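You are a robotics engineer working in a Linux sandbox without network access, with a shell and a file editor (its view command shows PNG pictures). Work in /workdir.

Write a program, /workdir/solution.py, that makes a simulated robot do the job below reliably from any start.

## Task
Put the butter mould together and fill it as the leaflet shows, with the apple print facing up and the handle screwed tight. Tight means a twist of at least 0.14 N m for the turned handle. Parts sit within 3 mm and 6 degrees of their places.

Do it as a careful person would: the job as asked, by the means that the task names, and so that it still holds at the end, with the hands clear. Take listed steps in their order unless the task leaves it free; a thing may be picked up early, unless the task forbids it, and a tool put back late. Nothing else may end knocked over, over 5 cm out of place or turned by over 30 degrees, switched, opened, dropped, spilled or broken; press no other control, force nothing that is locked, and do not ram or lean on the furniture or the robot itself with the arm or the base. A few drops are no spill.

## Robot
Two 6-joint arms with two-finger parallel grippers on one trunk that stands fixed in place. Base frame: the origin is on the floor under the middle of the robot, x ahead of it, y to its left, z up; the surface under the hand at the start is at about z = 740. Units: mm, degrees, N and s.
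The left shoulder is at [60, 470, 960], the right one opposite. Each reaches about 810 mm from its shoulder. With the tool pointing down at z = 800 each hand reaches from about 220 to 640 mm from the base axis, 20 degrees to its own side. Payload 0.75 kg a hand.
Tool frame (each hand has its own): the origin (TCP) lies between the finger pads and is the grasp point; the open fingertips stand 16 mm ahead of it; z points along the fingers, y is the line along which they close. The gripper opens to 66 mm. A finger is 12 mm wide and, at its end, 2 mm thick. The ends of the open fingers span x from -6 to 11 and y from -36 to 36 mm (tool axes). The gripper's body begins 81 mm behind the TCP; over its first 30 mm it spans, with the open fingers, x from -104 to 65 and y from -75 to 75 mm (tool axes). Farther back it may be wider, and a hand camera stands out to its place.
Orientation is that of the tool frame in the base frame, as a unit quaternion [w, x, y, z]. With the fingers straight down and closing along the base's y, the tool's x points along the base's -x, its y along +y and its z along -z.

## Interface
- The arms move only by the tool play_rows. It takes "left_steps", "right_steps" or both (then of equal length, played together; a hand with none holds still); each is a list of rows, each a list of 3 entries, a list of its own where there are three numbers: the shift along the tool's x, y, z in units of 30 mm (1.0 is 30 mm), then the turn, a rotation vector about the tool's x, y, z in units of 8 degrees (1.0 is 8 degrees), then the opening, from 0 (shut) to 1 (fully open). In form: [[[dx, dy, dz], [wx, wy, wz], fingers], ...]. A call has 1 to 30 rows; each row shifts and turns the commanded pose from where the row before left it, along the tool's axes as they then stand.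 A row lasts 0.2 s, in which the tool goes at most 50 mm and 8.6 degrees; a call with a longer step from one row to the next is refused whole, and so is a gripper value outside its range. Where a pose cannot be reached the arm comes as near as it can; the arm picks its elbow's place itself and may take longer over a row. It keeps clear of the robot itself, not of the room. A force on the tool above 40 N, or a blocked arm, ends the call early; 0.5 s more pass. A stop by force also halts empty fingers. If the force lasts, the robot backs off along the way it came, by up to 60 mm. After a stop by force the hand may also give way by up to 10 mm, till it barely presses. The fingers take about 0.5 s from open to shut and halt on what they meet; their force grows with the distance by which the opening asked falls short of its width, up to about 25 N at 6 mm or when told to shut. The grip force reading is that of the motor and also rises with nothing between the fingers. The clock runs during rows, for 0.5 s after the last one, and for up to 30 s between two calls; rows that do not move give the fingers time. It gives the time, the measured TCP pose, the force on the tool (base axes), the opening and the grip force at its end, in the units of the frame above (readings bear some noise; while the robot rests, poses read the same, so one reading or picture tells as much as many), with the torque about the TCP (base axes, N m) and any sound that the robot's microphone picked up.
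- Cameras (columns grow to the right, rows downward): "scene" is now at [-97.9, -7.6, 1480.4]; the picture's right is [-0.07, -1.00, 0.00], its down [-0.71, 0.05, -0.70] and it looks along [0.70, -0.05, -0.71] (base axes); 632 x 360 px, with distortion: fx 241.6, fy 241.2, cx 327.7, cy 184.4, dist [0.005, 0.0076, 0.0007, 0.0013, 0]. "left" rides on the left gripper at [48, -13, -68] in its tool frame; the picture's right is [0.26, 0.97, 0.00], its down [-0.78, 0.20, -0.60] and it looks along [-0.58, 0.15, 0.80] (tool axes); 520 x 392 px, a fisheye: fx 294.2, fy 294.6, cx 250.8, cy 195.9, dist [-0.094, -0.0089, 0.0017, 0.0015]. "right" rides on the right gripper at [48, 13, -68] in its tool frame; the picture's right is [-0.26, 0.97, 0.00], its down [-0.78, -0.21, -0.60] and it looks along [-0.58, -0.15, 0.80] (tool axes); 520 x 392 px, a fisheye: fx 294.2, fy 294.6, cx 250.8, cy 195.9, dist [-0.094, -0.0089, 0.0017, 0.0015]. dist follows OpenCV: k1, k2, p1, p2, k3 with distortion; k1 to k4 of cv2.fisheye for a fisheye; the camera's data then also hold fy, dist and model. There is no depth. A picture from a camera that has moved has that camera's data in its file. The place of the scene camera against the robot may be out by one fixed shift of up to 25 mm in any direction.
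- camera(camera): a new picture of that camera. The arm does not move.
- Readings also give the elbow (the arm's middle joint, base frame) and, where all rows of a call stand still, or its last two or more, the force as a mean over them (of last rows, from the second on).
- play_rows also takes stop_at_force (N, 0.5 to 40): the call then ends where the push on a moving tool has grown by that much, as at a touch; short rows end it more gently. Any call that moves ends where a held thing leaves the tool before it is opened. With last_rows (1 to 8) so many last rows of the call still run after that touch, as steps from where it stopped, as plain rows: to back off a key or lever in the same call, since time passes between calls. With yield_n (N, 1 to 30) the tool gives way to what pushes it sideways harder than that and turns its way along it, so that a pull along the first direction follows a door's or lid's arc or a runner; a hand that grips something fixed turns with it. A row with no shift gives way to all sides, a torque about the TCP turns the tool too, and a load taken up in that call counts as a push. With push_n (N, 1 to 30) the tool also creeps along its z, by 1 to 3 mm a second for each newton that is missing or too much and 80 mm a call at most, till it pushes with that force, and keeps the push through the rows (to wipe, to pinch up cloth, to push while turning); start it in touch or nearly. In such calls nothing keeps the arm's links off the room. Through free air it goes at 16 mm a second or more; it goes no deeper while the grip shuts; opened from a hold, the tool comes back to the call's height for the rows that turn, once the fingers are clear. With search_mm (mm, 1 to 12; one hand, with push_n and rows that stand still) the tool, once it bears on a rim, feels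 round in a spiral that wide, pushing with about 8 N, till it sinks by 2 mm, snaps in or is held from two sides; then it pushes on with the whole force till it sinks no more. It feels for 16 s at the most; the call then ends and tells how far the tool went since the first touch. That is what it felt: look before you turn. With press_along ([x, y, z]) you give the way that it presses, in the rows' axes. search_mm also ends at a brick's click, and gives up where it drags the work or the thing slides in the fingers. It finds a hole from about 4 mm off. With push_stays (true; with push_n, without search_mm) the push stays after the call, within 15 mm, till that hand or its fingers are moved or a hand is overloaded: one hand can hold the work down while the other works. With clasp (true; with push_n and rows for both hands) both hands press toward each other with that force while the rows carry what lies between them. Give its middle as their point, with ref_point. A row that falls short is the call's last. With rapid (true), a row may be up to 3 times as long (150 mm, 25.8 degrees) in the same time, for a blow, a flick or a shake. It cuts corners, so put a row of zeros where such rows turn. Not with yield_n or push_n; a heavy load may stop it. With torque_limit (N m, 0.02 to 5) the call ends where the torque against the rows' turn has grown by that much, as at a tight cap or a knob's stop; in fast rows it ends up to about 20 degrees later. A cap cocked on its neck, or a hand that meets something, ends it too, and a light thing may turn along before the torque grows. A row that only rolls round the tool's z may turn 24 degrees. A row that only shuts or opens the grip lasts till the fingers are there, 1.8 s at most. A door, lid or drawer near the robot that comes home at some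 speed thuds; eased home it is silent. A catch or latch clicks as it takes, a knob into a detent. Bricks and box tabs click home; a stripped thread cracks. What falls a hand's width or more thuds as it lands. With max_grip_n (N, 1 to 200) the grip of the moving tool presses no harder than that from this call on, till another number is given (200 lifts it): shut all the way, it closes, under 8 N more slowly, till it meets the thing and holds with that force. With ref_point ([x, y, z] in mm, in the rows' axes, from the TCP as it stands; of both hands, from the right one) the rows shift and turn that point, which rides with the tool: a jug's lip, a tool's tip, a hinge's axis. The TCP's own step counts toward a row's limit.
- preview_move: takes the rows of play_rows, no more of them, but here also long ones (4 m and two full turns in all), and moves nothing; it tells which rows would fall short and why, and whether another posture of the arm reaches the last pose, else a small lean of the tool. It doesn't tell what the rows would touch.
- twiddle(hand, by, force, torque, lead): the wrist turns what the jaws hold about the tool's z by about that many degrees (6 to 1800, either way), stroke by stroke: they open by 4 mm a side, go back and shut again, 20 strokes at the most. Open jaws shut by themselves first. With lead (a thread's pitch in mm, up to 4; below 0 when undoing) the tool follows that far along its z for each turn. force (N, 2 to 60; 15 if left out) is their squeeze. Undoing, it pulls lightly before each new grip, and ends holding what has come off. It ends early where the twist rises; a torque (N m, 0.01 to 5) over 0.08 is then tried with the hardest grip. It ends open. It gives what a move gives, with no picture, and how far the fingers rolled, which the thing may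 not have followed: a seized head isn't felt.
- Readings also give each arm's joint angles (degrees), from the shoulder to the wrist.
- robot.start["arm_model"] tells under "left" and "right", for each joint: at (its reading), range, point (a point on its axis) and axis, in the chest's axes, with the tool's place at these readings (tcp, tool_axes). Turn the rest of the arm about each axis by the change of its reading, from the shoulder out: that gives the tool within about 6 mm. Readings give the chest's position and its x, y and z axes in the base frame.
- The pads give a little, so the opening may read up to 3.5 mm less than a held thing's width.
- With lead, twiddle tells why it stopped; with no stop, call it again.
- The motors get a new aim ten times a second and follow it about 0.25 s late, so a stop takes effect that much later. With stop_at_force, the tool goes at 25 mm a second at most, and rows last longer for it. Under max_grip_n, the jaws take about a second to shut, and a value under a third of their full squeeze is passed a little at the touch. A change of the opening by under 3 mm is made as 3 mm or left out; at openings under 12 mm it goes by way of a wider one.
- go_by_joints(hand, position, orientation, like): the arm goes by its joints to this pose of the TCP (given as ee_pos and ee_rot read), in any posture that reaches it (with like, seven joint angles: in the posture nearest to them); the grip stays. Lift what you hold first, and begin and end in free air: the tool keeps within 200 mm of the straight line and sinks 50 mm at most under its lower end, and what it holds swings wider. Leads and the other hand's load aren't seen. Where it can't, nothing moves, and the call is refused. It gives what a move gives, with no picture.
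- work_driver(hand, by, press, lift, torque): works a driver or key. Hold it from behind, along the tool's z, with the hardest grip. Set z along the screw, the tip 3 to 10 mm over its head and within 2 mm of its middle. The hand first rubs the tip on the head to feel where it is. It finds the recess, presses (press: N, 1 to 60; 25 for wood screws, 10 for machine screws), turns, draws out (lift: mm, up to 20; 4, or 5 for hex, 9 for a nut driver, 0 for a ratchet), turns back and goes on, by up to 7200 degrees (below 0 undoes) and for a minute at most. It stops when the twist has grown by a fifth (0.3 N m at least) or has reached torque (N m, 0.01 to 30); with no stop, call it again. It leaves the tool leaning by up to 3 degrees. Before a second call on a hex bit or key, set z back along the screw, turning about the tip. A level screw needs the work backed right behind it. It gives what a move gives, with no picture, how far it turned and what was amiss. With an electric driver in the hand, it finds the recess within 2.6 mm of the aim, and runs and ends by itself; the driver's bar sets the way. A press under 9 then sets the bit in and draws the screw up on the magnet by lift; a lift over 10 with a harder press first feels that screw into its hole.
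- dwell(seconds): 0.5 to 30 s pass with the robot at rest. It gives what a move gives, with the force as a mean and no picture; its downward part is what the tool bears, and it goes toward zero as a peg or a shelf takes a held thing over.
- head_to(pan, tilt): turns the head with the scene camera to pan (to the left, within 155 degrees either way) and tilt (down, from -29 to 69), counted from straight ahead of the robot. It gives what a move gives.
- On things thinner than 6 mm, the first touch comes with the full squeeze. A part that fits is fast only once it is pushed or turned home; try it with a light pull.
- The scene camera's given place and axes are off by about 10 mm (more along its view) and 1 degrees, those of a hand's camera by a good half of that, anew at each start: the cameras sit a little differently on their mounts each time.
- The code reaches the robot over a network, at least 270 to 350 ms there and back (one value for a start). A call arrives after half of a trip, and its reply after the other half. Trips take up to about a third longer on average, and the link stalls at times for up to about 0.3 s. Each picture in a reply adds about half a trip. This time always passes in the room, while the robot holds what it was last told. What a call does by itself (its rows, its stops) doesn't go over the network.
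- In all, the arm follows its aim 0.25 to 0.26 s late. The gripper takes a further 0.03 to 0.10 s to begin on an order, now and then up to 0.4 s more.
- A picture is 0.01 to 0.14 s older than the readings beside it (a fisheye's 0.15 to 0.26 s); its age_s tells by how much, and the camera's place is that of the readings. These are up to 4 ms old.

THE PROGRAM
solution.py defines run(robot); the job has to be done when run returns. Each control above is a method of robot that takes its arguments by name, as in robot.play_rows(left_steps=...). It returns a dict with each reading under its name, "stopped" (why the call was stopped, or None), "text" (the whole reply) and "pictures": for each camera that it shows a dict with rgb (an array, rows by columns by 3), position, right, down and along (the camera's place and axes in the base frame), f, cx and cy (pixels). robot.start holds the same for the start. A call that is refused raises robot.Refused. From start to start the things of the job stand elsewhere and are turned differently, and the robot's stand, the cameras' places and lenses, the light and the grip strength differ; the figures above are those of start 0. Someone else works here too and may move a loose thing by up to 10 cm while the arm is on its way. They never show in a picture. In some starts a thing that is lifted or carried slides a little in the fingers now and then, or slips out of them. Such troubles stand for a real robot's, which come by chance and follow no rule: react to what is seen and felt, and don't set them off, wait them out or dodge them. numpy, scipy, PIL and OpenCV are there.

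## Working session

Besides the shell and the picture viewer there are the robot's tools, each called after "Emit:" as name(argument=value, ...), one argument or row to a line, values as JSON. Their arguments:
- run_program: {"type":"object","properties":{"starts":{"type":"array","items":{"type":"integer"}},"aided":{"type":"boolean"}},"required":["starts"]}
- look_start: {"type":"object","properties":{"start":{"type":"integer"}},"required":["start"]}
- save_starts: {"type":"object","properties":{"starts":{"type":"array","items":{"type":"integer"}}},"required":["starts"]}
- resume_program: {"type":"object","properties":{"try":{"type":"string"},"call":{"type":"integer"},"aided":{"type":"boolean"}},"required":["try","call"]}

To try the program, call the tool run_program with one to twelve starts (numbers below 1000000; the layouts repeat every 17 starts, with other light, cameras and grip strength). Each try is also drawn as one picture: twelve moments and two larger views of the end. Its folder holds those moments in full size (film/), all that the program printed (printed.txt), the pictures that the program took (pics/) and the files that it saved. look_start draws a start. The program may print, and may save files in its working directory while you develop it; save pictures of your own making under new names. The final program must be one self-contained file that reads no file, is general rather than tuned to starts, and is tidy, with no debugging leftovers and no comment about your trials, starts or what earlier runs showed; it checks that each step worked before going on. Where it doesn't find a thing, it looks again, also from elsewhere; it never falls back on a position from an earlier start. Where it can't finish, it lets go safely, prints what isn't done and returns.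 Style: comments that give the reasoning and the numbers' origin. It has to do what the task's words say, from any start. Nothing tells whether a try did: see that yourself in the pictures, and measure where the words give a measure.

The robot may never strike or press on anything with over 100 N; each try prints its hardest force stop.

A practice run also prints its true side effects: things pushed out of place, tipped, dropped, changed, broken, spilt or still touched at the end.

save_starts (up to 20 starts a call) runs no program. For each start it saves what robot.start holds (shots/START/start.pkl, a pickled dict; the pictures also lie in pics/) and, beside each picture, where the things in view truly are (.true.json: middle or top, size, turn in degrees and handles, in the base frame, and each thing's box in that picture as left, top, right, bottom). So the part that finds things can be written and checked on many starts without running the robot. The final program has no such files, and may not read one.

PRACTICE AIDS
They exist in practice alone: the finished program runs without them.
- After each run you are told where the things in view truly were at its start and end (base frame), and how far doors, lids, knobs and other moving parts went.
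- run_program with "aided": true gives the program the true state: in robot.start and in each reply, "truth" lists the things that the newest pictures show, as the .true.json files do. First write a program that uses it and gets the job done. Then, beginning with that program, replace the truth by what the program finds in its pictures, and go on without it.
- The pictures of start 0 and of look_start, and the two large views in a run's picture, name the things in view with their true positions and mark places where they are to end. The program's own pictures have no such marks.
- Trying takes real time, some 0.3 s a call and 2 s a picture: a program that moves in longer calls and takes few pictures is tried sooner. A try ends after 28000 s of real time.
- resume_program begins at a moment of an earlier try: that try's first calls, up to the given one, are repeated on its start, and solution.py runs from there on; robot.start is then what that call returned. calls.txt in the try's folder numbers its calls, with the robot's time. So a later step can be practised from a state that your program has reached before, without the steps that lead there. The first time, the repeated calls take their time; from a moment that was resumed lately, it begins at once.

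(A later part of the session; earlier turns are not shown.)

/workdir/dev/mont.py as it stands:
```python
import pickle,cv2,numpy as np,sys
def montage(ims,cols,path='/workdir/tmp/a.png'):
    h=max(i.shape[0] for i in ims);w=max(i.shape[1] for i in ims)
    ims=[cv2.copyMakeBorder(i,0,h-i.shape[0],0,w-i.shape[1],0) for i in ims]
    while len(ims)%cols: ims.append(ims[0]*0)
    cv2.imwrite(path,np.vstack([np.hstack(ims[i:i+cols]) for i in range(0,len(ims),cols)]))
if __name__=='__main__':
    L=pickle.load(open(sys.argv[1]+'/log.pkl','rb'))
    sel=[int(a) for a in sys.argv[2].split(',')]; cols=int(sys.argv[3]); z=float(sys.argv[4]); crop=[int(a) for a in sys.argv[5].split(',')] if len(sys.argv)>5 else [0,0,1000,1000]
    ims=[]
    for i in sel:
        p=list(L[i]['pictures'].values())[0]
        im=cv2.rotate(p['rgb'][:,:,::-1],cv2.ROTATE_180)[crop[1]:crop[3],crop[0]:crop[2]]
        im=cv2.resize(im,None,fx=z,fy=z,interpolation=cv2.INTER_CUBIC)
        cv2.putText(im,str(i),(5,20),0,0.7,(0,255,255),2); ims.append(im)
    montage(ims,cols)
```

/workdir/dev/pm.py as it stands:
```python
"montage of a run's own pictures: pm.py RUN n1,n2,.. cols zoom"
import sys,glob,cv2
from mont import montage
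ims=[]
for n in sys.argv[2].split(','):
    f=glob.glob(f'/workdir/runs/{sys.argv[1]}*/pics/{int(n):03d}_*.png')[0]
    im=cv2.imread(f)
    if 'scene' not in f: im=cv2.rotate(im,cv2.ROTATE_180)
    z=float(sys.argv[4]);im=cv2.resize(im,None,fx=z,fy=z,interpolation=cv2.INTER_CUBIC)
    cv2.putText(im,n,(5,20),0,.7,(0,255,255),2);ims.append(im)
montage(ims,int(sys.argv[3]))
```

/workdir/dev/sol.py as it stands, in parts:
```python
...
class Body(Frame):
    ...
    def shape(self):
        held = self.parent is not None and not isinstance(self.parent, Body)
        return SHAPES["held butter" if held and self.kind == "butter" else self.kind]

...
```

View /workdir/tmp/a.png

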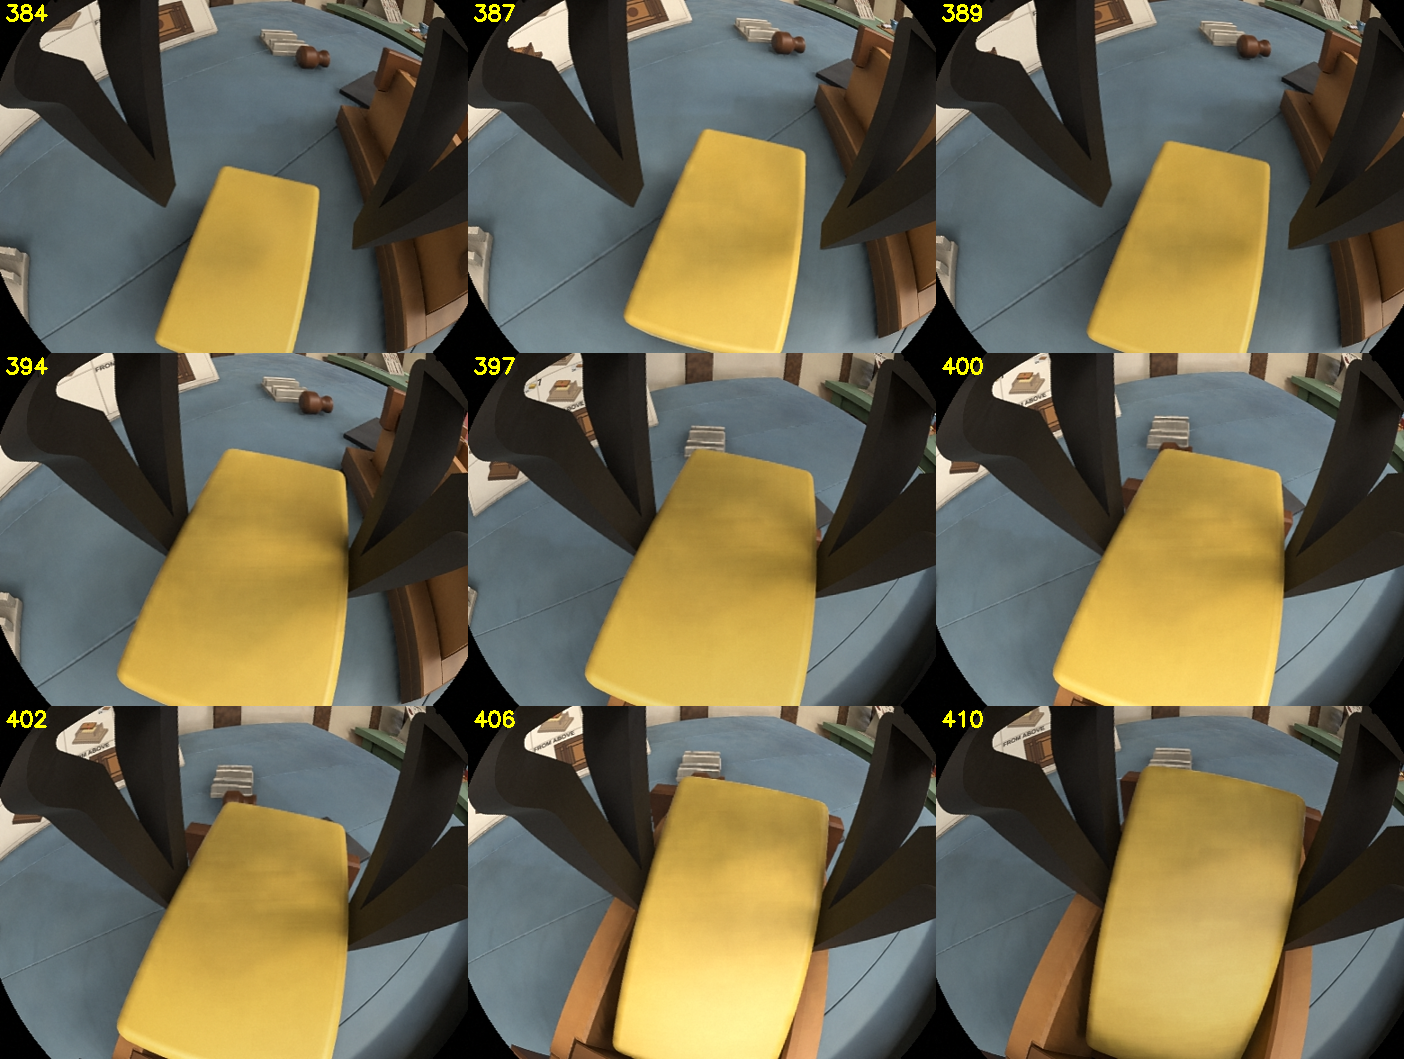

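```bash
cd /workdir; cat src/h_job.py
```

```text
# ----------------------------------------------------------- seeing the table

def hand_pose(x, y, z, azimuth=0.0, lean=0.0):
    return shift(x, y, z) @ turn(z=azimuth) @ turn(y=-lean) @ DOWN


# Views (x, y, z, azimuth, lean) that cover the left half of the table from different sides.
SURVEY = np.array([(330, 380, 980, 0, 0), (290, 130, 980, 0, 0), (330, 200, 960, -50, 10), (490, 160, 970, 0, 0),
                   (480, 330, 960, -70, 0), (530, 400, 970, -10, 0), (400, 200, 970, 70, 0)])
PARKED = (260, 640, 1000, 40, 0)

# The leaflet's steps. Each kind's seats on the base: their places along it and their height; how far above
# its seat a part first meets others; and about how far above it the fingers let go. They do not fit between
# the walls and the butter or the pressing board, and an end held further down would lever the sides over.
# The handle's seat is where its thread begins.
Fit = collections.namedtuple("Fit", "places height entry drop")
FITS = {
    "print": Fit([0], 24, 9, 0),
    "side": Fit([0], 14.3, 22, 0),
    "end": Fit([-56.9, 56.9], 24.7, 66, 16),
    "clamp": Fit([-74.35, 74.35], 66.5, 24, 0),
    "butter": Fit([0], 36, 54, 30),
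    "press": Fit([0], 80, 10.5, 8),
    "handle": Fit([0], 100, 10.5, 0),
}
SHUT_IN_BY = {"print": "side", "side": "clamp", "end": "clamp", "butter": "press", "press": "handle"}
RIM = 90.5  # height of the walls


class Bench:
    """Both arms, and what they know of the table. One arm works at a time; the other one is parked."""

    def __init__(self, robot):
        self.robot, self.world = robot, World()
        self.arms = [Arm(self.world, robot, side) for side in ("left", "right")]
        self.mould = guises("base", 1)[0]  # what to look for when the base is lost
        self.homes = {}  # for each kind of thing, its pose when it was first touched

    @property
    def base(self):
        return self.bodies("base")[0]

    def bodies(self, kind):
        return [b for b in self.world.bodies if b.kind == kind]

    def fitted(self, kind):
        return [b for b in self.bodies(kind) if b.parent in self.bodies("base")]

    def home(self, rack):
        """Where a rack stood before it was touched. Found anew, it may be known the other way round."""
        home = self.homes.get(rack.kind, rack.pose())
        return home if home[:3, 0] @ rack.pose()[:3, 0] > 0 else home @ turn(z=180)

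    def missing(self):
        return [kind for kind, count in COUNTS.items() if len(self.bodies(kind)) < count]

    def seats(self, kind):
        """The poses that a kind of part may take, in the base's axes: for each place both ways round."""
        fit, sides = FITS[kind], sorted(self.fitted("side"), key=lambda b: b.local[1, 3])
        if kind == "side":
            return np.array([turn(z=a) @ shift(y=-35.8, z=fit.height) for a in (0, 0, 180, 180)])
        seats = [shift(x, 0, fit.height) for x in fit.places]
        if kind == "handle":
            seats = [b.local @ shift(z=fit.height - FITS["press"].height) for b in self.fitted("press")] or seats
        elif len(sides) == 2 and kind != "print":
            # The sides have a millimetre of play, and their grooves and notches with them.
            near, far = (b.local @ shift(z=0 if b.lean else 70) for b in sides)
            pairs = [(apply(near, (x, 0, 0)), apply(far, (-x, 0, 0))) for x in fit.places]
            seats = [shift(*(a + b)[:2] / 2, fit.height) @ turn(z=(heading(b - a) - 90) * (len(pairs) > 1))
                     for a, b in pairs]
        return np.array([seat @ turn(z=a) for seat in seats for a in (0, 180)])

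    def seat_of(self, body):
        """The number of the place that the body is seated in, or None. The fits themselves bound it sideways."""
        slack = {"side": [5, 5, 2.8, 12, 5, 6], "handle": [5, 5, 7, 8, 8, 360]}.get(body.kind, [5, 5, 2.8, 5, 5, 6])
        for k, seat in enumerate(self.seats(body.kind) if body.parent is self.base else ()):
            off = unstep(inv(seat) @ body.local)
            off[2] = max(off[2], -off[2] - 6)  # nothing can lie under its seat; that is the picture's error
            if (off * np.where(np.arange(6) == 2, 1, np.sign(off)) < slack).all():
                return k // 2

    def open_seats(self, kind):
        filled = [self.seat_of(body) for body in self.bodies(kind)]
        return [k for k in range(2 * COUNTS[kind]) if k // 2 not in filled]

    def nearest_arm(self, point):
        return self.arms[int(point[1] < 0)]

    def mirrored(self, arm, x, y, z, azimuth, lean):
        """The joints for a pose given for the left arm."""
        k = np.sign(SHOULDER[arm.side][1])
        return within_reach(arm, hand_pose(x, k * y, z, k * azimuth, lean), 0)

    def park(self, arm):
        if not arm.parked:
            arm.travel(self.mirrored(arm, *PARKED))
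            arm.parked = True

    def go(self, arm, q):
        self.park(arm.other)
        arm.parked = False
        arm.travel(q)

    def leans(self, body):
        """The leans that a body may have; a clamp keeps the sides upright."""
        holder = getattr(body.parent, "kind", None)
        return (0,) if holder == "base" and (body.kind != "side" or self.fitted("clamp")) else LEANS.get(holder, (0,))

    def locate(self, picture, body, plays=(0, 3, 10), enough=0.75):
        """Matches a body, allowing for a lean, for a nudge to it or to what it stands in, and for an arm that
        reads worse than usual. Returns how well it fitted."""
        def suppose(guess):
            play, lean = guess
            picture.arm.tool.loosen(min(play, 3) * np.array([1, 1, 1, 0.15, 0.15, 0.15]))
            body.root().loosen(play * ON_TABLE * [1, 1, 1, 1, 1, 0.7], axes=pose(None, body.root().middle()))
            if body.parent:
                body.loosen(min(play, 2) * np.array([0.5, 0.5, 0.3, 1.5, 1.5, 0.5]))
            elif body.kind == "handle":  # lying, it can tip by 11 degrees from its knob onto its foot
                body.loosen([0, 0, 0, 0, min(2 * play, 7), 0], axes=body.pose() @ shift(-16.7, 0, 22.4))
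            if len(leans) > 1:
                loose = np.array([0.1, 0.2, 0, 0.7, 0, 0.1] if body.kind == "side" else [0.2, 0.1, 0, 0, 0.7, 0.1])
                body.loosen(loose * (1 if lean == body.lean or body.parent.kind == "base" else 3))
            body.set_lean(lean)

        leans = self.leans(body)
        guesses = {(play, lean): 0.05 * (k + (lean != body.lean)) for k, play in enumerate(plays) for lean in leans}
        share = self.world.follow(picture, body, suppose, guesses, enough)
        # The fit may have undone the guess.
        body.lean = max(leans, key=lambda lean: (body.pose() @ inv(body.tilt(lean)))[2, 2])
        return share

    def observe(self, picture, skip=()):
        """Corrects all that a picture shows. Returns how well each body fitted (None: not in view)."""
        near = [b for b in self.world.bodies if b not in skip and (b.kind == "base" or len(self.leans(b)) > 1)]
        # Slid along its length, the base still shows its long edges in their places, but fits under 0.68.
        seen = {b: self.locate(picture, b, enough=0.68) if b.kind == "base" else self.locate(picture, b, [0], 0.85)
                for b in near if self.world.in_view(picture, b)}
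        return {**seen, **self.world.observe(picture, [*skip, *seen])}

    def look(self, arm):
        picture = arm.picture()
        return picture, self.observe(picture)

    def views_of(self, arm, point, distances):
        """Looks at a point from straight ahead, from the left and from the right."""
        for distance, swing in zip(distances, (0, 60, -60)):
            self.go(arm, viewpoint(arm, point, distance, swing))
            yield self.look(arm)

    def scene_picture(self):
        for arm in self.arms:
            self.park(arm)
        data = self.robot.camera(camera="scene")["pictures"]["scene"]
        if self.world.scene_camera is None:
            U, _, V = np.linalg.svd(np.c_[data["right"], data["down"], data["along"]])
            stated = pose(U @ V, data["position"])
            self.world.scene_camera = Frame(self.world, None, stated, [15, 15, 18, 0.8, 0.8, 0.8])
        picture = Picture(data, white_balance(data["rgb"]))
        self.world.mask_robot(picture)
        return picture

    def calibrate(self):
        """Each hand camera learns its place from its fingers' outlines, and each arm its offsets from the base,
        which is large and easy to find. Returns the pictures of the base."""
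        self.arms[0].call("head_to", pan=0, tilt=48)
        hints = [T[0][:3, 3] for T in proposals(self.world, [self.scene_picture()], self.mould, True, 3)]
        # Failing those, the hand looks at the table's middle, its left and its right.
        hints += [np.array([x, y, TABLE]) for x, y in ((450, 0), (400, 220), (400, -220))]
        pictures = []
        for arm in self.arms:
            self.go(arm, self.mirrored(arm, *SURVEY[0]))
            for width in (30, 66):
                arm.set_opening(width)
                picture, fingers = arm.picture(mask=False), Fingers(arm.width)
                self.world.match(picture, arm.tool, lambda T: Sighting(picture, fingers, T))
            while not self.bodies("base"):
                if not hints:
                    raise Trouble("the base is not to be found")
                self.go(arm, viewpoint(arm, hints[0], 340))
                find(self.world, [arm.picture()], self.mould, hints.pop(0))
            pictures += [picture for picture, _ in self.views_of(arm, self.base.middle(), (340, 260, 260))]
        return pictures

    def take_stock(self, looks, pictures=(), near=None):
        """Forgets the things that the looks did not show in their places, and searches the pictures for what lacks."""
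        world, tally, lacking = self.world, collections.Counter(), self.missing()
        pictures = [*pictures, *(picture for picture, _ in looks)]
        for _, seen in looks:
            for body, share in seen.items():
                if share is not None and (near is None or norm(body.middle() - near) < 200):
                    # In the mould wood shows poorly on wood, so there one sighting outweighs several misses.
                    # A side shows well; a poor fit may be that of one which has toppled outward.
                    worth = 3 * ramp(share, 0.55, 0.75) if body.kind == "side" else 3
                    tally[body] += -1 if not share else worth if body in self.fitted(body.kind) else 1
        for body in sorted(world.bodies, key=lambda b: b.parent is not None):
            members = body.group()[1:] or [body] if "rack" in body.kind else body.group()
            # A part in the mould may be hidden by those that come after it, or by one that fell on it.
            shut_in = any(tally[b] > 0 for b in self.fitted(SHUT_IN_BY.get(body.kind)))
            hidden = body in self.fitted(body.kind) and (lacking or shut_in)
            if body in world.bodies and not hidden and sum(tally[b] for b in members) < (-1 if body.parent else 0):
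                note("LOST", body.kind)
                self.forget(body.root() if "rack" in body.root().kind else body)  # a rack is found best with its boards
        with world.reviewing():
            map_table(world, pictures)
            for kind in COUNTS:
                while len(self.bodies(kind)) < COUNTS[kind] and self.search(kind, pictures, near):
                    pass
            if not self.bodies("slate"):
                find(world, pictures, guises("slate", 1)[0], near)
            map_table(world, pictures)

    def forget(self, body):
        if body.kind == "base":
            self.mould = [(b.kind, inv(body.pose()) @ b.pose()) for b in body.group()]
        elif body.kind in FITS:
            self.world.lost[body.kind] = body.pose()
        self.world.bodies = [b for b in self.world.bodies if not b.rides_on(body)]

    def search(self, kind, pictures, near):
        """Looks for a part in its rack, on the table and in the mould. Returns whether it was found."""
        world = self.world
        if kind == "base" or not self.bodies("base"):
            return kind == "base" and find(world, pictures, self.mould, near)
        rack, slots = RACK_SLOTS.get(kind, (None, ()))
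        due = all(not self.open_seats(earlier) for earlier in list(FITS)[:list(FITS).index(kind)])
        groups = guises(kind, 0 if self.bodies(rack) else COUNTS[kind] - len(self.bodies(kind)))
        seats = self.seats(kind)[self.open_seats(kind)[::2]] if due and world.handled[kind] else ()
        found = (any(find_in(world, pictures, kind, holder, T, lean)
                     for holder in self.bodies(rack) for lean in LEANS[rack] for T in slots)
                 or any(find(world, pictures, group, near) for group in groups)
                 or any(find_in(world, pictures, kind, self.base, T) for T in seats))
        body = world.bodies[-1]
        if found and body.parent is None and body.kind in world.lost:  # it may have fallen into its seat
            body.attach(self.base)
            if self.seat_of(body) is None:
                body.attach(None)
        return found

    def survey(self, pictures=()):
        """Looks over the whole table, and again from shifted places as long as something lacks."""
        for offset in ((0, 0, 0, 0, 0), (-40, 50, -30, 25, 10), (30, -40, -40, -25, 15)):
            looks = []
            for arm in sorted(self.arms, key=lambda arm: arm.parked):
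                for view in SURVEY + offset:
                    self.go(arm, self.mirrored(arm, *view))
                    looks.append(self.look(arm))
            scene = self.scene_picture()
            for base in self.bodies("base"):
                self.world.see(scene, base)
            self.take_stock(looks, [scene, *pictures])
            if not self.missing():
                return
            pictures = []
        raise Trouble("not to be found: " + ", ".join(self.missing()))


# ---------------------------------------------------------------- single acts

class Hands(Bench):
    """Picking up, setting down, sliding, fitting and screwing.
    Each act raises Trouble unless it is seen or felt to work."""

    def confirm(self, arm, body):
        """Takes a picture, which has to show the body about where it is expected."""
        picture = arm.picture()
        was = inv(arm.pose()) @ body.pose()  #D
        share = self.locate(picture, body)
        note("confirm", body.kind, share, unstep(inv(was) @ inv(arm.pose()) @ body.pose()))
        self.observe(picture, [body])
        if not share:
            raise Trouble(f"the {body.kind} is not where it was")

    def check_hold(self, arm):
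        """Measures how the part sits in the fingers, between which it may have slid or swung."""
        def suppose(slid):
            arm.held.local = shift(slid or 0) @ arm.held.local
            tip = 2.5 if arm.held.kind == "handle" else 0.2  # the pads keep a board square, but not a round knob
            sigma = [0.7, 0.1, 0.7, 0.2, 0.9, 0.2] if slid is None else [2.5, 0.1, 6, tip, 4, tip]
            arm.held.loosen(sigma, axes=arm.pose())

        def doubt():
            # A part slides out of the fingers; only a push takes it deeper, and by a few millimetres.
            return max(-(arm.held.local @ inv(was))[2, 3] - 3, 0) / 50

        was = arm.held.local
        if arm.width < arm.grip.width - 5:
            raise Trouble(f"the {arm.held.kind} has slipped out")
        # Few edges tell a board's place along its length, so each stretch of it is searched by itself.
        picture, guesses = arm.picture(), {None: 0, **{slid: 0.03 + abs(slid) / 600 for slid in range(-12, 13, 4)}}
        share = self.world.follow(picture, arm.held, suppose, guesses, 0.93, doubt)
        note("hold", share, unstep(inv(arm.held.local @ arm.grip.after)))
        if not share:
            raise Trouble(f"the {arm.held.kind} is not seen in the hand")
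        return picture

    def reach_for(self, arm, body, grip):
        """Brings the open fingers down round a part, steering by the hand's camera."""
        def above(height):
            T = body.upright() @ grip.before
            return shift(*height * way_up(T)) @ T

        def miss():
            return (arm.pose() - above(0))[:3, 3]

        top = apply(body.pose(), body.shape.points)[:, 2].max() - apply(above(0), (3.5, 0, 16))[2]
        arm.opening = grip.gape(body)
        self.go(arm, arm.joints_for(above(max(APPROACH, top + 15))))
        if body.kind == "handle" and body.parent is None:
            body.loosen([3, 3, 0, 0, 0, 3], axes=pose(None, body.middle()))  # it rolls
        self.confirm(arm, body)
        hover, landed = top + 9, np.clip(grip.depth - 3, 5, 12)
        for _ in range(4):
            if reach_cost(arm, above(0)) > 5:
                raise Trouble(f"the {body.kind} has moved out of reach")
            arm.opening = grip.gape(body)
            arm.settle(above(hover))
            self.confirm(arm, body)
            if norm((arm.pose() - above(hover))[:2, 3]) > 4.5 or arm.opening < grip.gape(body):
                continue  # it has moved or tipped
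            arm.line(above(0), 3)
            # A hand that stays high may have landed on the part, and correcting would only press on it.
            # If the next picture shows the part in its place again, it is the arm that lags.
            if miss()[2] < landed and norm(miss() * [1, 1, 0.5]) > 1.5:
                arm.settle(above(0), 1.5, 3)
            note("at grip", unstep(inv(above(0)) @ arm.pose()))
            if miss()[2] < 3.5 and norm(miss()) < 6:
                return
            landed = 12
        self.world.balked.append(above(0)[:3, 3])
        arm.balks += 1
        raise Trouble(f"the fingers do not get down to the {body.kind}")

    def ease_shut(self, arm, body, grip):
        """Narrows the fingers step by step, so that they turn a board square and upright without flinging it."""
        for width in np.arange(grip.width + 1, arm.opening - 3, 4)[::-1]:
            with contextlib.suppress(Trouble):  # as the board turns off a finger, the robot may take it for dropped
                arm.set_opening(width)
        body.set_lean(0)

    def shut_on(self, arm, body, grip):
        self.homes.setdefault(body.root().kind, body.root().pose())
        if grip.skew or body.lean:
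            self.ease_shut(arm, body, grip)
        arm.set_opening(0, max_grip_n=5.5 if body.kind == "butter" else 200)  # butter dents from 7 N on
        note("gripped", arm.width, arm.reply[arm.side + "_gripper_force"])
        if not -4 < arm.width - grip.width < 3:
            raise Trouble(f"the {body.kind} is not square between the fingers")

    def pick(self, arm, body, grip):
        self.reach_for(arm, body, grip)
        self.shut_on(arm, body, grip)
        # The pads square the part up and centre it; along them it stays where it was. Its rack turns with it.
        support, was = body.root(), body.pose()
        body.attach(arm.tool)
        body.local = step(unstep(body.local @ grip.before) * [1, 0, 1, 0, 1, 0]) @ inv(grip.after)
        body.loosen(np.array([1.0, 0.5, 1.0, 1.0, 1.5, 1.0]) * (2 if grip.skew else 1), [1, 0, 1, 0, 1, 0], arm.pose())
        arm.held, arm.grip = body, grip
        self.world.handled[body.kind] += 1
        if support is not body:
            support.set_pose(was @ turn(z=0.9 * grip.skew) @ inv(was) @ support.pose())
            support.loosen((1.5 + abs(grip.skew) / 4) * ON_TABLE)
        height = max(FITS[body.kind].entry + 8, 30) if support is self.base and support is not body else 30
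        arm.settle(shift(z=height) @ arm.pose(), 3.0, 4)  # the base's weight alone pulls the arm down by 25 mm
        self.check_hold(arm)

    def withdraw(self, arm):
        """Opens the fingers a little and takes them straight up."""
        held, arm.held = arm.width, None
        if arm.opening < held + 5:
            arm.set_opening(held + 11)
            if arm.width < arm.opening - 4:
                # The fingers press on walls from within and would lift them: they go up barely open.
                note("WEDGED", held, arm.width)
                arm.set_opening(held + 1.5)
        arm.rise(APPROACH)

    def set_down(self, arm, goal):
        """Stands the held part on the table."""
        def above(height):
            return shift(z=height) @ goal @ inv(body.local)

        body = arm.held
        self.go(arm, arm.joints_for(above(25)))
        with contextlib.suppress(Trouble):  # seen or not, it has to be put down
            self.check_hold(arm)
        arm.settle(above(8), 2.0)
        arm.line(above(-3), 2)
        if body.pose()[2, 3] > goal[2, 3] + 2:
            arm.line(above(-7), 2)
        note("set down", unstep(inv(goal) @ body.pose()))
        body.attach(None)
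        body.set_pose(shift(*(body.pose() - goal)[:2, 3]) @ goal)
        body.loosen(2.5 * ON_TABLE, [1, 1, 0, 0, 0, 1], pose(None, body.middle()))
        self.withdraw(arm)
        self.confirm(arm, body)

    def carry(self, arm, body, grip, goal):
        self.pick(arm, body, grip)
        self.set_down(arm, goal)

    def slide(self, arm, body, grip, goal):
        """Slides a thing, and the rack that it may stand in, along the table."""
        self.reach_for(arm, body, grip)
        if grip.width:
            self.shut_on(arm, body, grip)
        # Shut fingers are sent down by the print board's thickness: that presses them on it, but not on the table.
        start, end = (shift(z=0 if grip.width else -12) @ T for T in (arm.pose(), goal @ grip.after))
        arm.line(start)
        arm.line(end, 3, start)
        root = body.root()
        root.set_pose(goal @ inv(body.pose()) @ root.pose())
        root.loosen(4 * ON_TABLE, axes=pose(None, root.middle()))
        if "rack" in root.kind:  # the board may have slipped along its slot and left the rack behind
            body.attach(None)
            root.loosen([9, 0, 0, 0, 0, 0])
            body.attach(root)
        self.withdraw(arm)
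        self.confirm(arm, body)

    def check_mould(self, arm):
        """Measures the held part and the mould under it in one picture."""
        def shares():
            seen = self.observe(picture, [arm.held])
            note("mould", [(b.kind, round(float(seen[b]), 2)) for b in self.base.group() if seen.get(b) is not None])
            return {body: seen[body] > 0 for body in self.base.group() if seen.get(body) is not None}

        picture = self.check_hold(arm)
        found = shares()
        if 2 * sum(found.values()) < len(found):
            any(self.locate(picture, body) for body in found)
            found = shares()
            if 3 * sum(found.values()) < len(found):
                raise Trouble("the mould is not as it was")

    def shaken(self):
        """After a push the mould may have slid a little, and its parts within their play."""
        self.base.loosen(0.7 * ON_TABLE)
        for part in self.base.group()[1:]:
            part.loosen([0.3, 0.3, 0.05, 0.3, 0.1, 0.1])

    def lower_into(self, arm, seat):
        """Lowers the held part into its seat (a function that gives its pose), or as near as the fingers can go."""
        def above(height, aside=0.0):
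            return shift(z=height) @ seat() @ shift(aside) @ inv(body.local)

        def miss():
            return unstep(inv(seat()) @ body.pose())

        body, entry, aside = arm.held, FITS[arm.held.kind].entry, 0.0
        self.go(arm, arm.joints_for(above(entry + 25)))
        for next_aside in (0, 1.2, -1.2, 0):
            self.check_mould(arm)
            note("wait", miss())
            for height, within in [(entry + 11, 1.2)] + [(entry + 5, 0.9)] * 3:
                arm.settle(above(height, aside), within)
                self.check_mould(arm)
                note("hover", miss())
                if within < 1 and (np.abs(miss() - [aside, 0, height, 0, 0, 0]) < [1.5, 1.5, 3.5, 3, 2, 2]).all():
                    break
            tips = apply(inv(self.base.pose()) @ above(0), np.array(Fingers(arm.width).corners)[:, 0])[..., 2].min()
            drop = max(RIM + 2.5 - tips, 0) if body.kind in ("butter", "press") else FITS[body.kind].drop
            # An end that just misses the grooves spreads the sides; swayed along them, it lets them fall back onto it.
            sways = [0, 1.3, -1.3] if body.kind == "end" else []
            # The shake leaves the hand within 3 mm of its command, at full stretch 6; more means the part is on a rim.
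            lag = 4.5 + 3 * arm.stretch(arm.q)
            while height > drop and miss()[2] < height + lag:
                height = max(height - (9 if sways or height > entry else 12), drop - 1)
                sway = sways.pop(0) if sways else aside * (height > entry - 10 or body.kind == "side")
                arm.line(above(height, sway), 2)
                note("down", height, miss(), np.array(arm.reply[arm.side + "_force"]))
                if body.kind == "end" and miss()[2] > entry + 0.5:
                    break  # pressed on a side's top, it would swing in the fingers and lever the side out of its slot
            if 2.5 < miss()[2] - drop < lag - 1:
                arm.line(above(2 * drop - 1 - miss()[2]), 2)
                note("lag", miss())
            if miss()[2] > 4.5 and body.kind in ("print", "side"):
                arm.feel_in(8, 4)  # only the base is firm enough to be felt over
            self.shaken()
            self.check_mould(arm)
            note("end", miss())
            # The walls leave the butter 3 mm of play each way, so they do not centre it.
            for _ in range(4 * (body.kind == "butter")):
                if miss()[2] < entry - 3 and norm(miss()[:2]) > 0.9:
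                    arm.settle(above(drop), 0.9, 3)
                    self.check_mould(arm)
                    note("centred", miss())
            # A handle that is half way down its screw has taken hold of it, and must not be lifted again.
            if miss()[2] < drop + (6 if body.kind == "handle" else 3.8) and (np.abs(miss()[:2]) < 5).all():
                return
            note("AGAIN", body.kind, miss())
            # A side that has tipped came down with one end on the slot's rim: it has to go toward the other.
            aside = aside + 1.8 * np.sign(miss()[4]) if body.kind == "side" and abs(miss()[4]) > 1.5 else next_aside
            arm.rise(max(entry + 15 - miss()[2], 10))
        raise Trouble(f"the {body.kind} does not go in")

    def fit(self, arm, number):
        """Puts the held part into the seat of that number."""
        def seat():
            return self.base.pose() @ self.seats(body.kind)[number]

        body = arm.held
        self.lower_into(arm, seat)
        # Let go, the part settles somewhere between where it was held and its seat.
        resting = seat() @ step(unstep(inv(seat()) @ body.pose()) * [0.5, 0.5, 0, 0, 0, 0.5])
        body.attach(self.base)
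        body.set_pose(resting)
        body.loosen(np.zeros(6), 0)
        self.withdraw(arm)
        picture = arm.picture()
        self.observe(picture, [body])
        sigma, plays = np.array([0.7, 0.7, 1, 0.8, 0.8, 0.7]), {1.2: 0, 4: 0.08, 9: 0.16}
        share = self.world.follow(picture, body, lambda play: body.loosen(play * sigma), plays, 0.75)
        note("seated", body.kind, share, unstep(inv(seat()) @ body.pose()), [b.lean for b in self.fitted("side")])
        if not share or self.seat_of(body) is None:
            raise Trouble(f"the {body.kind} is not seen in its seat")
        # It lies on its seat, which is known better than a picture from above can tell.
        body.set_pose(seat() @ step(unstep(inv(seat()) @ body.pose()) * [1, 1, 0.3, 0.3, 0.3, 1]))
        body.loosen([0, 0, 0.2, 0.2, 0.2, 0], [1, 1, 0.3, 0.3, 0.3, 1])

    def straighten(self, side):
        """Stands a leaning side upright by narrowing the fingers round its top."""
        _, arm, grip, _ = best_transfer(self.world, side, pinches(76, 20, 0, 12, (0, -20, 20)), side.upright())
        note("STRAIGHTEN", arm and arm.side)
        if not arm:
            raise Trouble("a leaning side is out of reach")
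        self.reach_for(arm, side, grip)
        self.ease_shut(arm, side, grip)
        self.shaken()
        self.withdraw(arm)
        self.look(arm)

    def screw(self, handle):
        """Turns the handle on by one stroke of the wrist. Returns whether it is tight.

        The thread takes three turns. The twist reads up to 0.1 N m of friction, so 0.3 leaves a margin over the
        0.14 asked for. A weak grip slips before that; a twist that stays over 0.24 then still holds 0.14.
        """
        def cost(arm, grip):
            T = handle.pose() @ grip.before
            unwound = abs(arm.joints_for(T)[5] + 150) / 10
            return reach_cost(arm, T @ turn(z=150)) + unwound + 0.5 * arm.parked + arm.balks

        arm, grip = min(itertools.product(self.arms, SCREWING_GRIPS), key=lambda option: cost(*option))
        self.reach_for(arm, handle, grip)
        self.shut_on(arm, handle, grip)
        tight, start = False, arm.q[5]
        while not tight and arm.q[5] < 145 and arm.roll(160 - arm.q[5], 8, torque_limit=0.1):
            twists = []
            while len(twists) < 8 and max(twists, default=0) < 0.3 and arm.q[5] < 168:
                arm.roll(2, 1)
                twists.append(arm.twist())
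            note("twist", arm.q[5], np.array(twists) * 100)
            tight = len(twists) > 1 and np.mean(twists[-2:]) > 0.24
        # The thread's pitch is 1.5 mm.
        handle.local = handle.local @ shift(z=-1.5 * (arm.q[5] - start) / 360)
        handle.loosen([0.5, 0.5, 0.5, 0.5, 0.5, 0])
        self.shaken()
        self.withdraw(arm)
        self.confirm(arm, handle)
        note("stroke", arm.side, start, tight, unstep(inv(self.seats("handle")[0]) @ handle.local))
        return tight
```

```bash
cd /workdir/dev; python pm.py 059_start213 378,381,414,419,423,426 3 0.9; ls ../runs/059_start213/film
```

```text
00_0s.png
01_34s.png
02_86s.png
03_135s.png
04_209s.png
05_346s.png
06_490s.png
07_766s.png
08_898s.png
09_1050s.png
10_1303s.png
11_1477s.png
```

View /workdir/tmp/a.png

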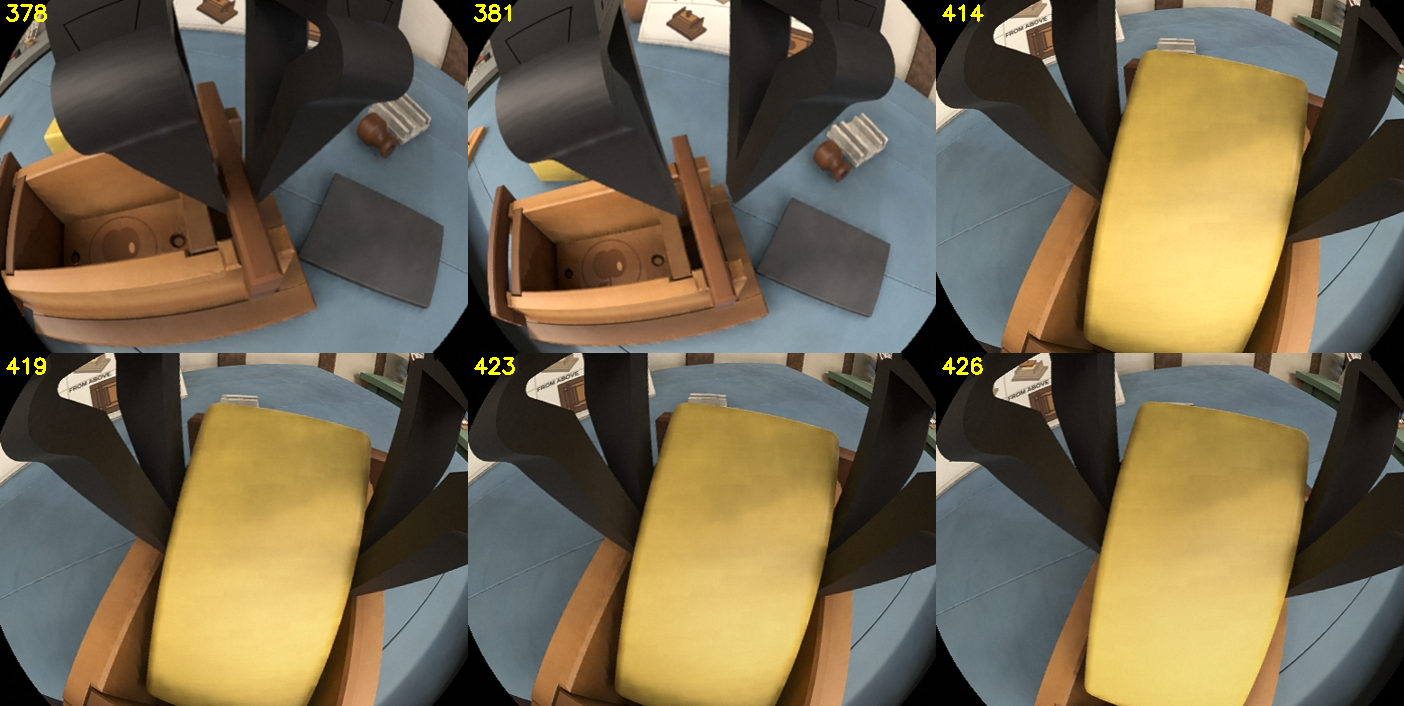

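```bash
cd /workdir; cat src/i_steps.py
```

```text
# ------------------------------------------------------------------- the job

EASY = 3.2  # a transfer that costs less than this is made at once


class Job(Hands):
    """Decides what to do next from what is on the table now, so that it can go on after any mishap."""

    def __init__(self, robot):
        super().__init__(robot)
        self.site, self.tight, self.strokes, self.rightings = None, False, 0, 0

    def sparing_rack(self, body, grips):
        """The grips that leave the rack in which a board stands within 22 degrees of how it stood at first."""
        rack = body.root()
        turned = unstep(inv(self.home(rack)) @ rack.pose())[5]
        return [g for g in grips if "rack" not in rack.kind or not g.skew or abs(turned + g.skew) < 22]

    def off_site(self, body, poses):
        """The poses at which a body leaves room round the mould, where it stands or is to stand."""
        with supposing(self.base, self.base.pose() if self.site is None else self.site):
            return poses[gaps(body, poses, [self.base]) > 60]

    def spots(self, body, worth):
        """Free places on the table for a body, and what each costs; worth(poses) is the cost of going on from there."""
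        level = np.array([flat(x, y, yaw) for x in range(260, 580, 30) for y in range(-450, 451, 30)
                          for yaw in range(0, 360, 30)])
        found = []
        for poses in (level @ T for T in stances(body)):
            poses = self.off_site(body, poses[norm(poses[:, :3] - body.pose()[:3], axis=1) @ [40, 40, 40, 1] > 35])
            room = gaps(body, poses, self.world.bodies, self.world.free)
            poses, room = poses[room > 30], room[room > 30]
            cost = worth(poses) + norm(poses[:, :3, 3] - body.middle(), axis=1) / 300
            cost += (poses[:, 2, 2] < 0.97) * ramp(room, 150, 30)  # to turn it upright, the hand comes in low
            best = np.argsort(cost)[:300]
            found.append((poses[best], cost[best]))
        return [np.concatenate(column) for column in zip(*found)]

    def slides(self, root):
        """Poses to which a thing can be slid without meeting others. A rack has to end within 50 mm and
        30 degrees of its home; 40 and 24 leave room for errors."""
        start, rack = root.pose(), "rack" in root.kind
        origin = self.home(root) if rack else start
        middle = apply(origin, root.shape.middle)
        poses = np.array([shift(*middle) @ turn(z=way) @ shift(far) @ turn(z=spin - way) @ shift(*-middle) @ origin
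                          for far in ((10, 25, 40) if rack else (25, 50, 80, 120)) for way in range(0, 360, 30)
                          for spin in ((0, -12, 12, -24, 24) if rack else (0, -20, 20, -40, 40))])
        if self.site is not None and root is not self.base and not rack:
            poses = self.off_site(root, poses)
        ways = np.array([between(start, T, 4) for T in poses]).reshape(-1, 4, 4)
        room = gaps(root, np.vstack([[start], ways]), self.world.bodies, self.world.free)
        return poses[room[1:].reshape(-1, 4).min(1) >= np.clip(room[0], CELL - 1, 10)]

    def bring_nearer(self, body, grips, goals, rise, direct):
        """Carries or slides a part to where it is easier to take, if that beats the direct cost.
        Returns whether it did."""
        def worth(poses):
            # Where it is still out of reach, nearer is better.
            far = np.min([norm(poses[:, :3, 3] - shoulder, axis=1) for shoulder in SHOULDER.values()], 0)
            onward = onward_cost(self.arms, grips, poses, goals, rise)
            if (poses[:, 2, 2] < 0.97).any():
                upright = np.array([flat(400, y, yaw) for y in (-250, 250) for yaw in range(0, 360, 60)])
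                righting = 3 + onward_cost(self.arms, TURNING_GRIPS[body.kind], poses, upright)
                onward = np.where(poses[:, 2, 2] > 0.97, onward, righting)
            return 1 + np.minimum(onward, 15 + np.maximum(far - 500, 0) / 8)

        def gainful(poses):
            # A move that gains nothing in reach is a last resort, for a part that is hemmed in or in the way.
            cost, stuck = worth(poses), direct == np.inf and now <= 16 and self.world.handled[body.kind] < 6
            return cost + np.where(cost < min(direct, now - 0.7), 0, 3 if stuck else np.inf)

        root, options = body.root(), []
        if "rack" in root.kind:  # the slide may use up the turn that the rack is allowed
            grips = [g for g in grips if not g.skew]
        now = worth(body.upright()[None])[0]
        if root is body or root is self.base:
            spots, cost = self.spots(body, gainful)
            holds = MOVING_GRIPS[body.kind] + (TURNING_GRIPS[body.kind] if body.tumbled() else [])
            options.append((best_transfer(self.world, body, holds, spots, cost), self.carry, body, spots))
        if root is body or "rack" in root.kind:
            slides = self.slides(root) @ inv(root.pose())
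            cost = gainful(slides @ body.upright()) + (2 if root is body and root is not self.base else 0)
            for member in root.group()[root is not body:]:
                poses = slides @ member.upright()
                transfer = best_transfer(self.world, member, SLIDING_GRIPS[member.kind], poses, cost, sliding=True)
                options.append((transfer, self.slide, member, poses))
        (cost, arm, grip, k), act, member, poses = min(options, key=lambda option: option[0][0])
        note("nearer", body.kind, direct, cost, act.__name__, arm and (arm.side, unstep(inv(member.pose()) @ poses[k]), grip.skew))
        if cost >= 1.3 * direct:
            return False
        act(arm, member, grip, poses[k])
        return True

    def prepare_site(self):
        """Gets the base to where both arms work well on it, with room round it. Returns whether anything was to do."""
        base = self.base
        if self.site is not None:
            there = norm((base.pose() - self.site)[:3, 3]) < 12 and abs(base.pose()[:3, 0] @ self.site[:3, 0]) > 0.99
            if there and gaps(base, base.pose()[None], self.world.bodies)[0] > 8:
                return False
        sites = np.array([base.pose()] + [flat(x, y, yaw) for x in range(300, 400, 20) for y in range(-60, 61, 20)
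                                          for yaw in range(0, 180, 15)])
        cost = 1.5 * (np.arange(len(sites)) > 0)
        for kind, fit in FITS.items():
            grips = [g for g in (SCREWING_GRIPS if kind == "handle" else GRIPS[kind]) if g.cost < 1]
            after, price = np.array([g.after for g in grips]), np.array([g.cost for g in grips])
            arms = {self.nearest_arm(b.middle()) for b in self.bodies(kind)}
            for arm, seat in itertools.product(arms, self.seats(kind)[::2]):
                reach = reach_cost(arm, sites[:, None] @ seat @ after, fit.entry + 25)
                cost += (price + reach).min(1) / (2 * len(arms))
        # The print board goes on first; the other parts have to be picked up beside the standing walls.
        movable = [b for b in self.world.bodies if b.kind in FITS and b.parent is None]
        near = np.array([gaps(base, sites, [b]) < (12 if b.kind == "print" else 35) for b in movable])
        fixed = gaps(base, sites, [b for b in self.world.bodies if b not in movable], self.world.free) < 10
        fixed[0] = False
        k = np.argmin(cost + 1.5 * near.sum(0) + 1000 * fixed)
        self.site = sites[k]
        note("site", k, unstep(sites[k])[[0, 1, 5]], cost[k], [b.kind for b, n in zip(movable, near[:, k]) if n])
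        for body in itertools.compress(movable, near[:, k]):
            grips = SCREWING_GRIPS if body.kind == "handle" else GRIPS[body.kind]
            if self.bring_nearer(body, grips, self.site @ self.seats(body.kind), FITS[body.kind].entry + 25, np.inf):
                return True
            raise Trouble(f"the {body.kind} cannot be cleared away")
        if k == 0:
            return False
        goals = np.array([self.site, self.site @ turn(z=180)])
        cost, arm, grip, k = best_transfer(self.world, base, GRIPS["base"], goals)
        if cost > 4 and self.bring_nearer(base, GRIPS["base"], goals, APPROACH, cost):
            return True
        if not arm:
            raise Trouble("the base is out of reach")
        self.carry(arm, base, grip, goals[k])
        return True

    def deliver(self, kind):
        """Fits one more part of a kind, or does what has to come first."""
        fit, numbers = FITS[kind], self.open_seats(kind)
        grips, rise = SCREWING_GRIPS if kind == "handle" else GRIPS[kind], fit.entry + 25 - fit.drop
        goals = self.base.pose() @ self.seats(kind)[numbers] @ shift(z=fit.drop)
        plans = [(best_transfer(self.world, b, self.sparing_rack(b, grips), goals, 0, rise), b)
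                 for b in self.bodies(kind) if self.seat_of(b) is None]
        # The harder board comes first, while the other one can still serve to slide their rack by.
        for (cost, arm, grip, k), body in sorted(plans, key=lambda plan: -plan[0][0]):
            note("plan", kind, cost, arm and (arm.side, unstep(grip.after), grip.skew))
            if cost > EASY and self.bring_nearer(body, grips, goals, rise, cost):
                return
            if arm:
                self.pick(arm, body, grip)
                return self.fit(arm, numbers[k])
        for _, body in plans:  # something else may have been taken for it
            self.forget(body)
        self.survey()
        raise Trouble(f"the {kind} is out of reach")

    def right_side(self, side):
        """Stands a leaning side upright. An end that has missed its groove pushes the other side over each
        time; so at the third time in a row, the end that is farthest off is taken out again."""
        self.rightings += 1
        if self.rightings < 3 or not self.fitted("end"):
            return self.straighten(side)
        self.rightings, seats = 0, self.base.pose() @ self.seats("end")
        end = max(self.fitted("end"), key=lambda b: min(norm(unstep(inv(seat) @ b.pose())) for seat in seats))
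        note("REFIT", unstep(end.local))
        if not self.bring_nearer(end, GRIPS["end"], seats, APPROACH, np.inf):
            raise Trouble("an end that has missed its groove cannot be taken out")

    def advance(self):
        """Does the next thing that is to be done. Returns False when nothing is left."""
        if len(self.base.group()) == 1 and self.prepare_site():
            return True
        self.site = None
        leaning_sides = [b for b in self.fitted("side") if b.lean]
        due = [kind for kind in FITS if self.open_seats(kind)]
        if leaning_sides and not self.fitted("clamp"):
            self.right_side(leaning_sides[0])
        elif due:
            self.tight, self.strokes, self.rightings = False, 0, 0
            self.deliver(due[0])
        elif not self.tight:
            if self.strokes == 8:
                raise Trouble("the handle does not get tight")
            self.tight = self.screw(self.bodies("handle")[0])
            self.strokes += 1
        else:
            return not self.inspect()
        return True

    def inspect(self):
        """Looks the finished mould over from three sides. Returns whether all parts are in their seats."""
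        arm = min(self.arms, key=lambda arm: arm.parked)
        self.take_stock(list(self.views_of(arm, self.base.middle() + [0, 0, 50], (230, 230, 230))))
        note("inspect", [(b.kind, unstep(b.local).round(1).tolist()[:3]) for b in self.base.group()[1:]])
        if self.missing():
            raise Trouble("gone from the mould: " + ", ".join(self.missing()))
        return not any(self.open_seats(kind) for kind in FITS)

    def free_hand(self):
        """Stands what the working hand still holds on a free spot, or lets go of what it is on."""
        arm = min(self.arms, key=lambda arm: arm.parked)
        body = arm.held
        if body and body.kind == "handle":
            body.attach(self.base)
            if self.seat_of(body) is not None:  # once on its screw, it would take the pressing board with it
                return self.withdraw(arm)
            body.attach(arm.tool)
        if body and arm.width > arm.grip.width - 5:
            grip = inv(body.local)
            spots, cost = self.spots(body, lambda poses: reach_cost(arm, poses @ grip, APPROACH, arm.grip.bend))
            cost += [3 * crowding(self.world, goal @ grip, arm.width + 11, [body]) for goal in spots]
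            if np.isfinite(cost).any():
                arm.rise(np.clip(TABLE + 125 - body.pose()[2, 3], 0, 90))
                return self.set_down(arm, spots[cost.argmin()])
        if body:
            self.forget(body)
        self.withdraw(arm)

    def recover(self):
        """After a mishap: frees the hand, then looks where things are now."""
        arm = min(self.arms, key=lambda arm: arm.parked)
        place, held = np.r_[arm.pose()[:2, 3], TABLE + 20], arm.held
        place[2] += 50 * any(norm((b.middle() - place)[:2]) < 90 for b in self.fitted("side"))
        self.free_hand()
        arm.opening = 66.0
        looks = list(self.views_of(arm, place, (300, 260, 260)))
        if held and held not in self.world.bodies:
            # A fallen part is looked for first, lest what it covers be taken for gone.
            with self.world.reviewing():
                found = self.search(held.kind, [picture for picture, _ in looks], place)
            point, distance = (self.world.bodies[-1].middle(), 230) if found else (place, 380)
            looks = list(self.views_of(arm, point, [distance] * 3))
        self.take_stock(looks, near=place)
        if self.missing():
            self.survey()

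    def work(self):
        """Does the job, going on after mishaps; a dozen of them, or a part that cannot be found, end it."""
        self.survey(self.calibrate())
        mishaps, upset = 0, False
        for _ in range(70):
            try:
                if upset:
                    self.recover()
                upset = False
                checkpoint(self)
                if not self.advance():
                    return
            except (Trouble, self.robot.Refused) as trouble:
                note("TROUBLE", trouble)
                mishaps, upset = mishaps + 1, True
                if mishaps == 12 or str(trouble).startswith("not to be found"):
                    raise
                print(f"Mishap: {trouble}. Looking again.")
        raise Trouble("too many steps")

    def undone(self):
        if not self.bodies("base"):
            return ["all of it"]
        lacking = [f"the {kind} is not in place" for kind in FITS if self.open_seats(kind)]
        return lacking if self.tight else lacking + ["the handle is not tight"]


def run(robot):
    job = Job(robot)
    try:
        job.work()
        print("The mould is put together and filled, and its handle is tight.")
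    except Exception as trouble:  # whatever ends the work, the hand has to let go safely
        print(f"Stopped: {trouble}. Not done: {'; '.join(job.undone())}.")
        with contextlib.suppress(Trouble, robot.Refused):
            job.free_hand()
    for arm in job.arms:
        with contextlib.suppress(Trouble, robot.Refused):
            job.park(arm)
```

```bash
cd /workdir; python -c "
import cv2,numpy as np
a=[cv2.imread('runs/059_start213/film/'+n) for n in ('09_1050s.png','10_1303s.png','11_1477s.png')]
print(a[0].shape)
h,w=a[0].shape[:2]
o=[cv2.resize(x[int(h*.25):int(h*.75),int(w*.25):int(w*.65)],(760,540),interpolation=cv2.INTER_CUBIC) for x in a[1:]]
cv2.imwrite('tmp/a.png',np.hstack(o))"
```

```text
(400, 640, 3)
```

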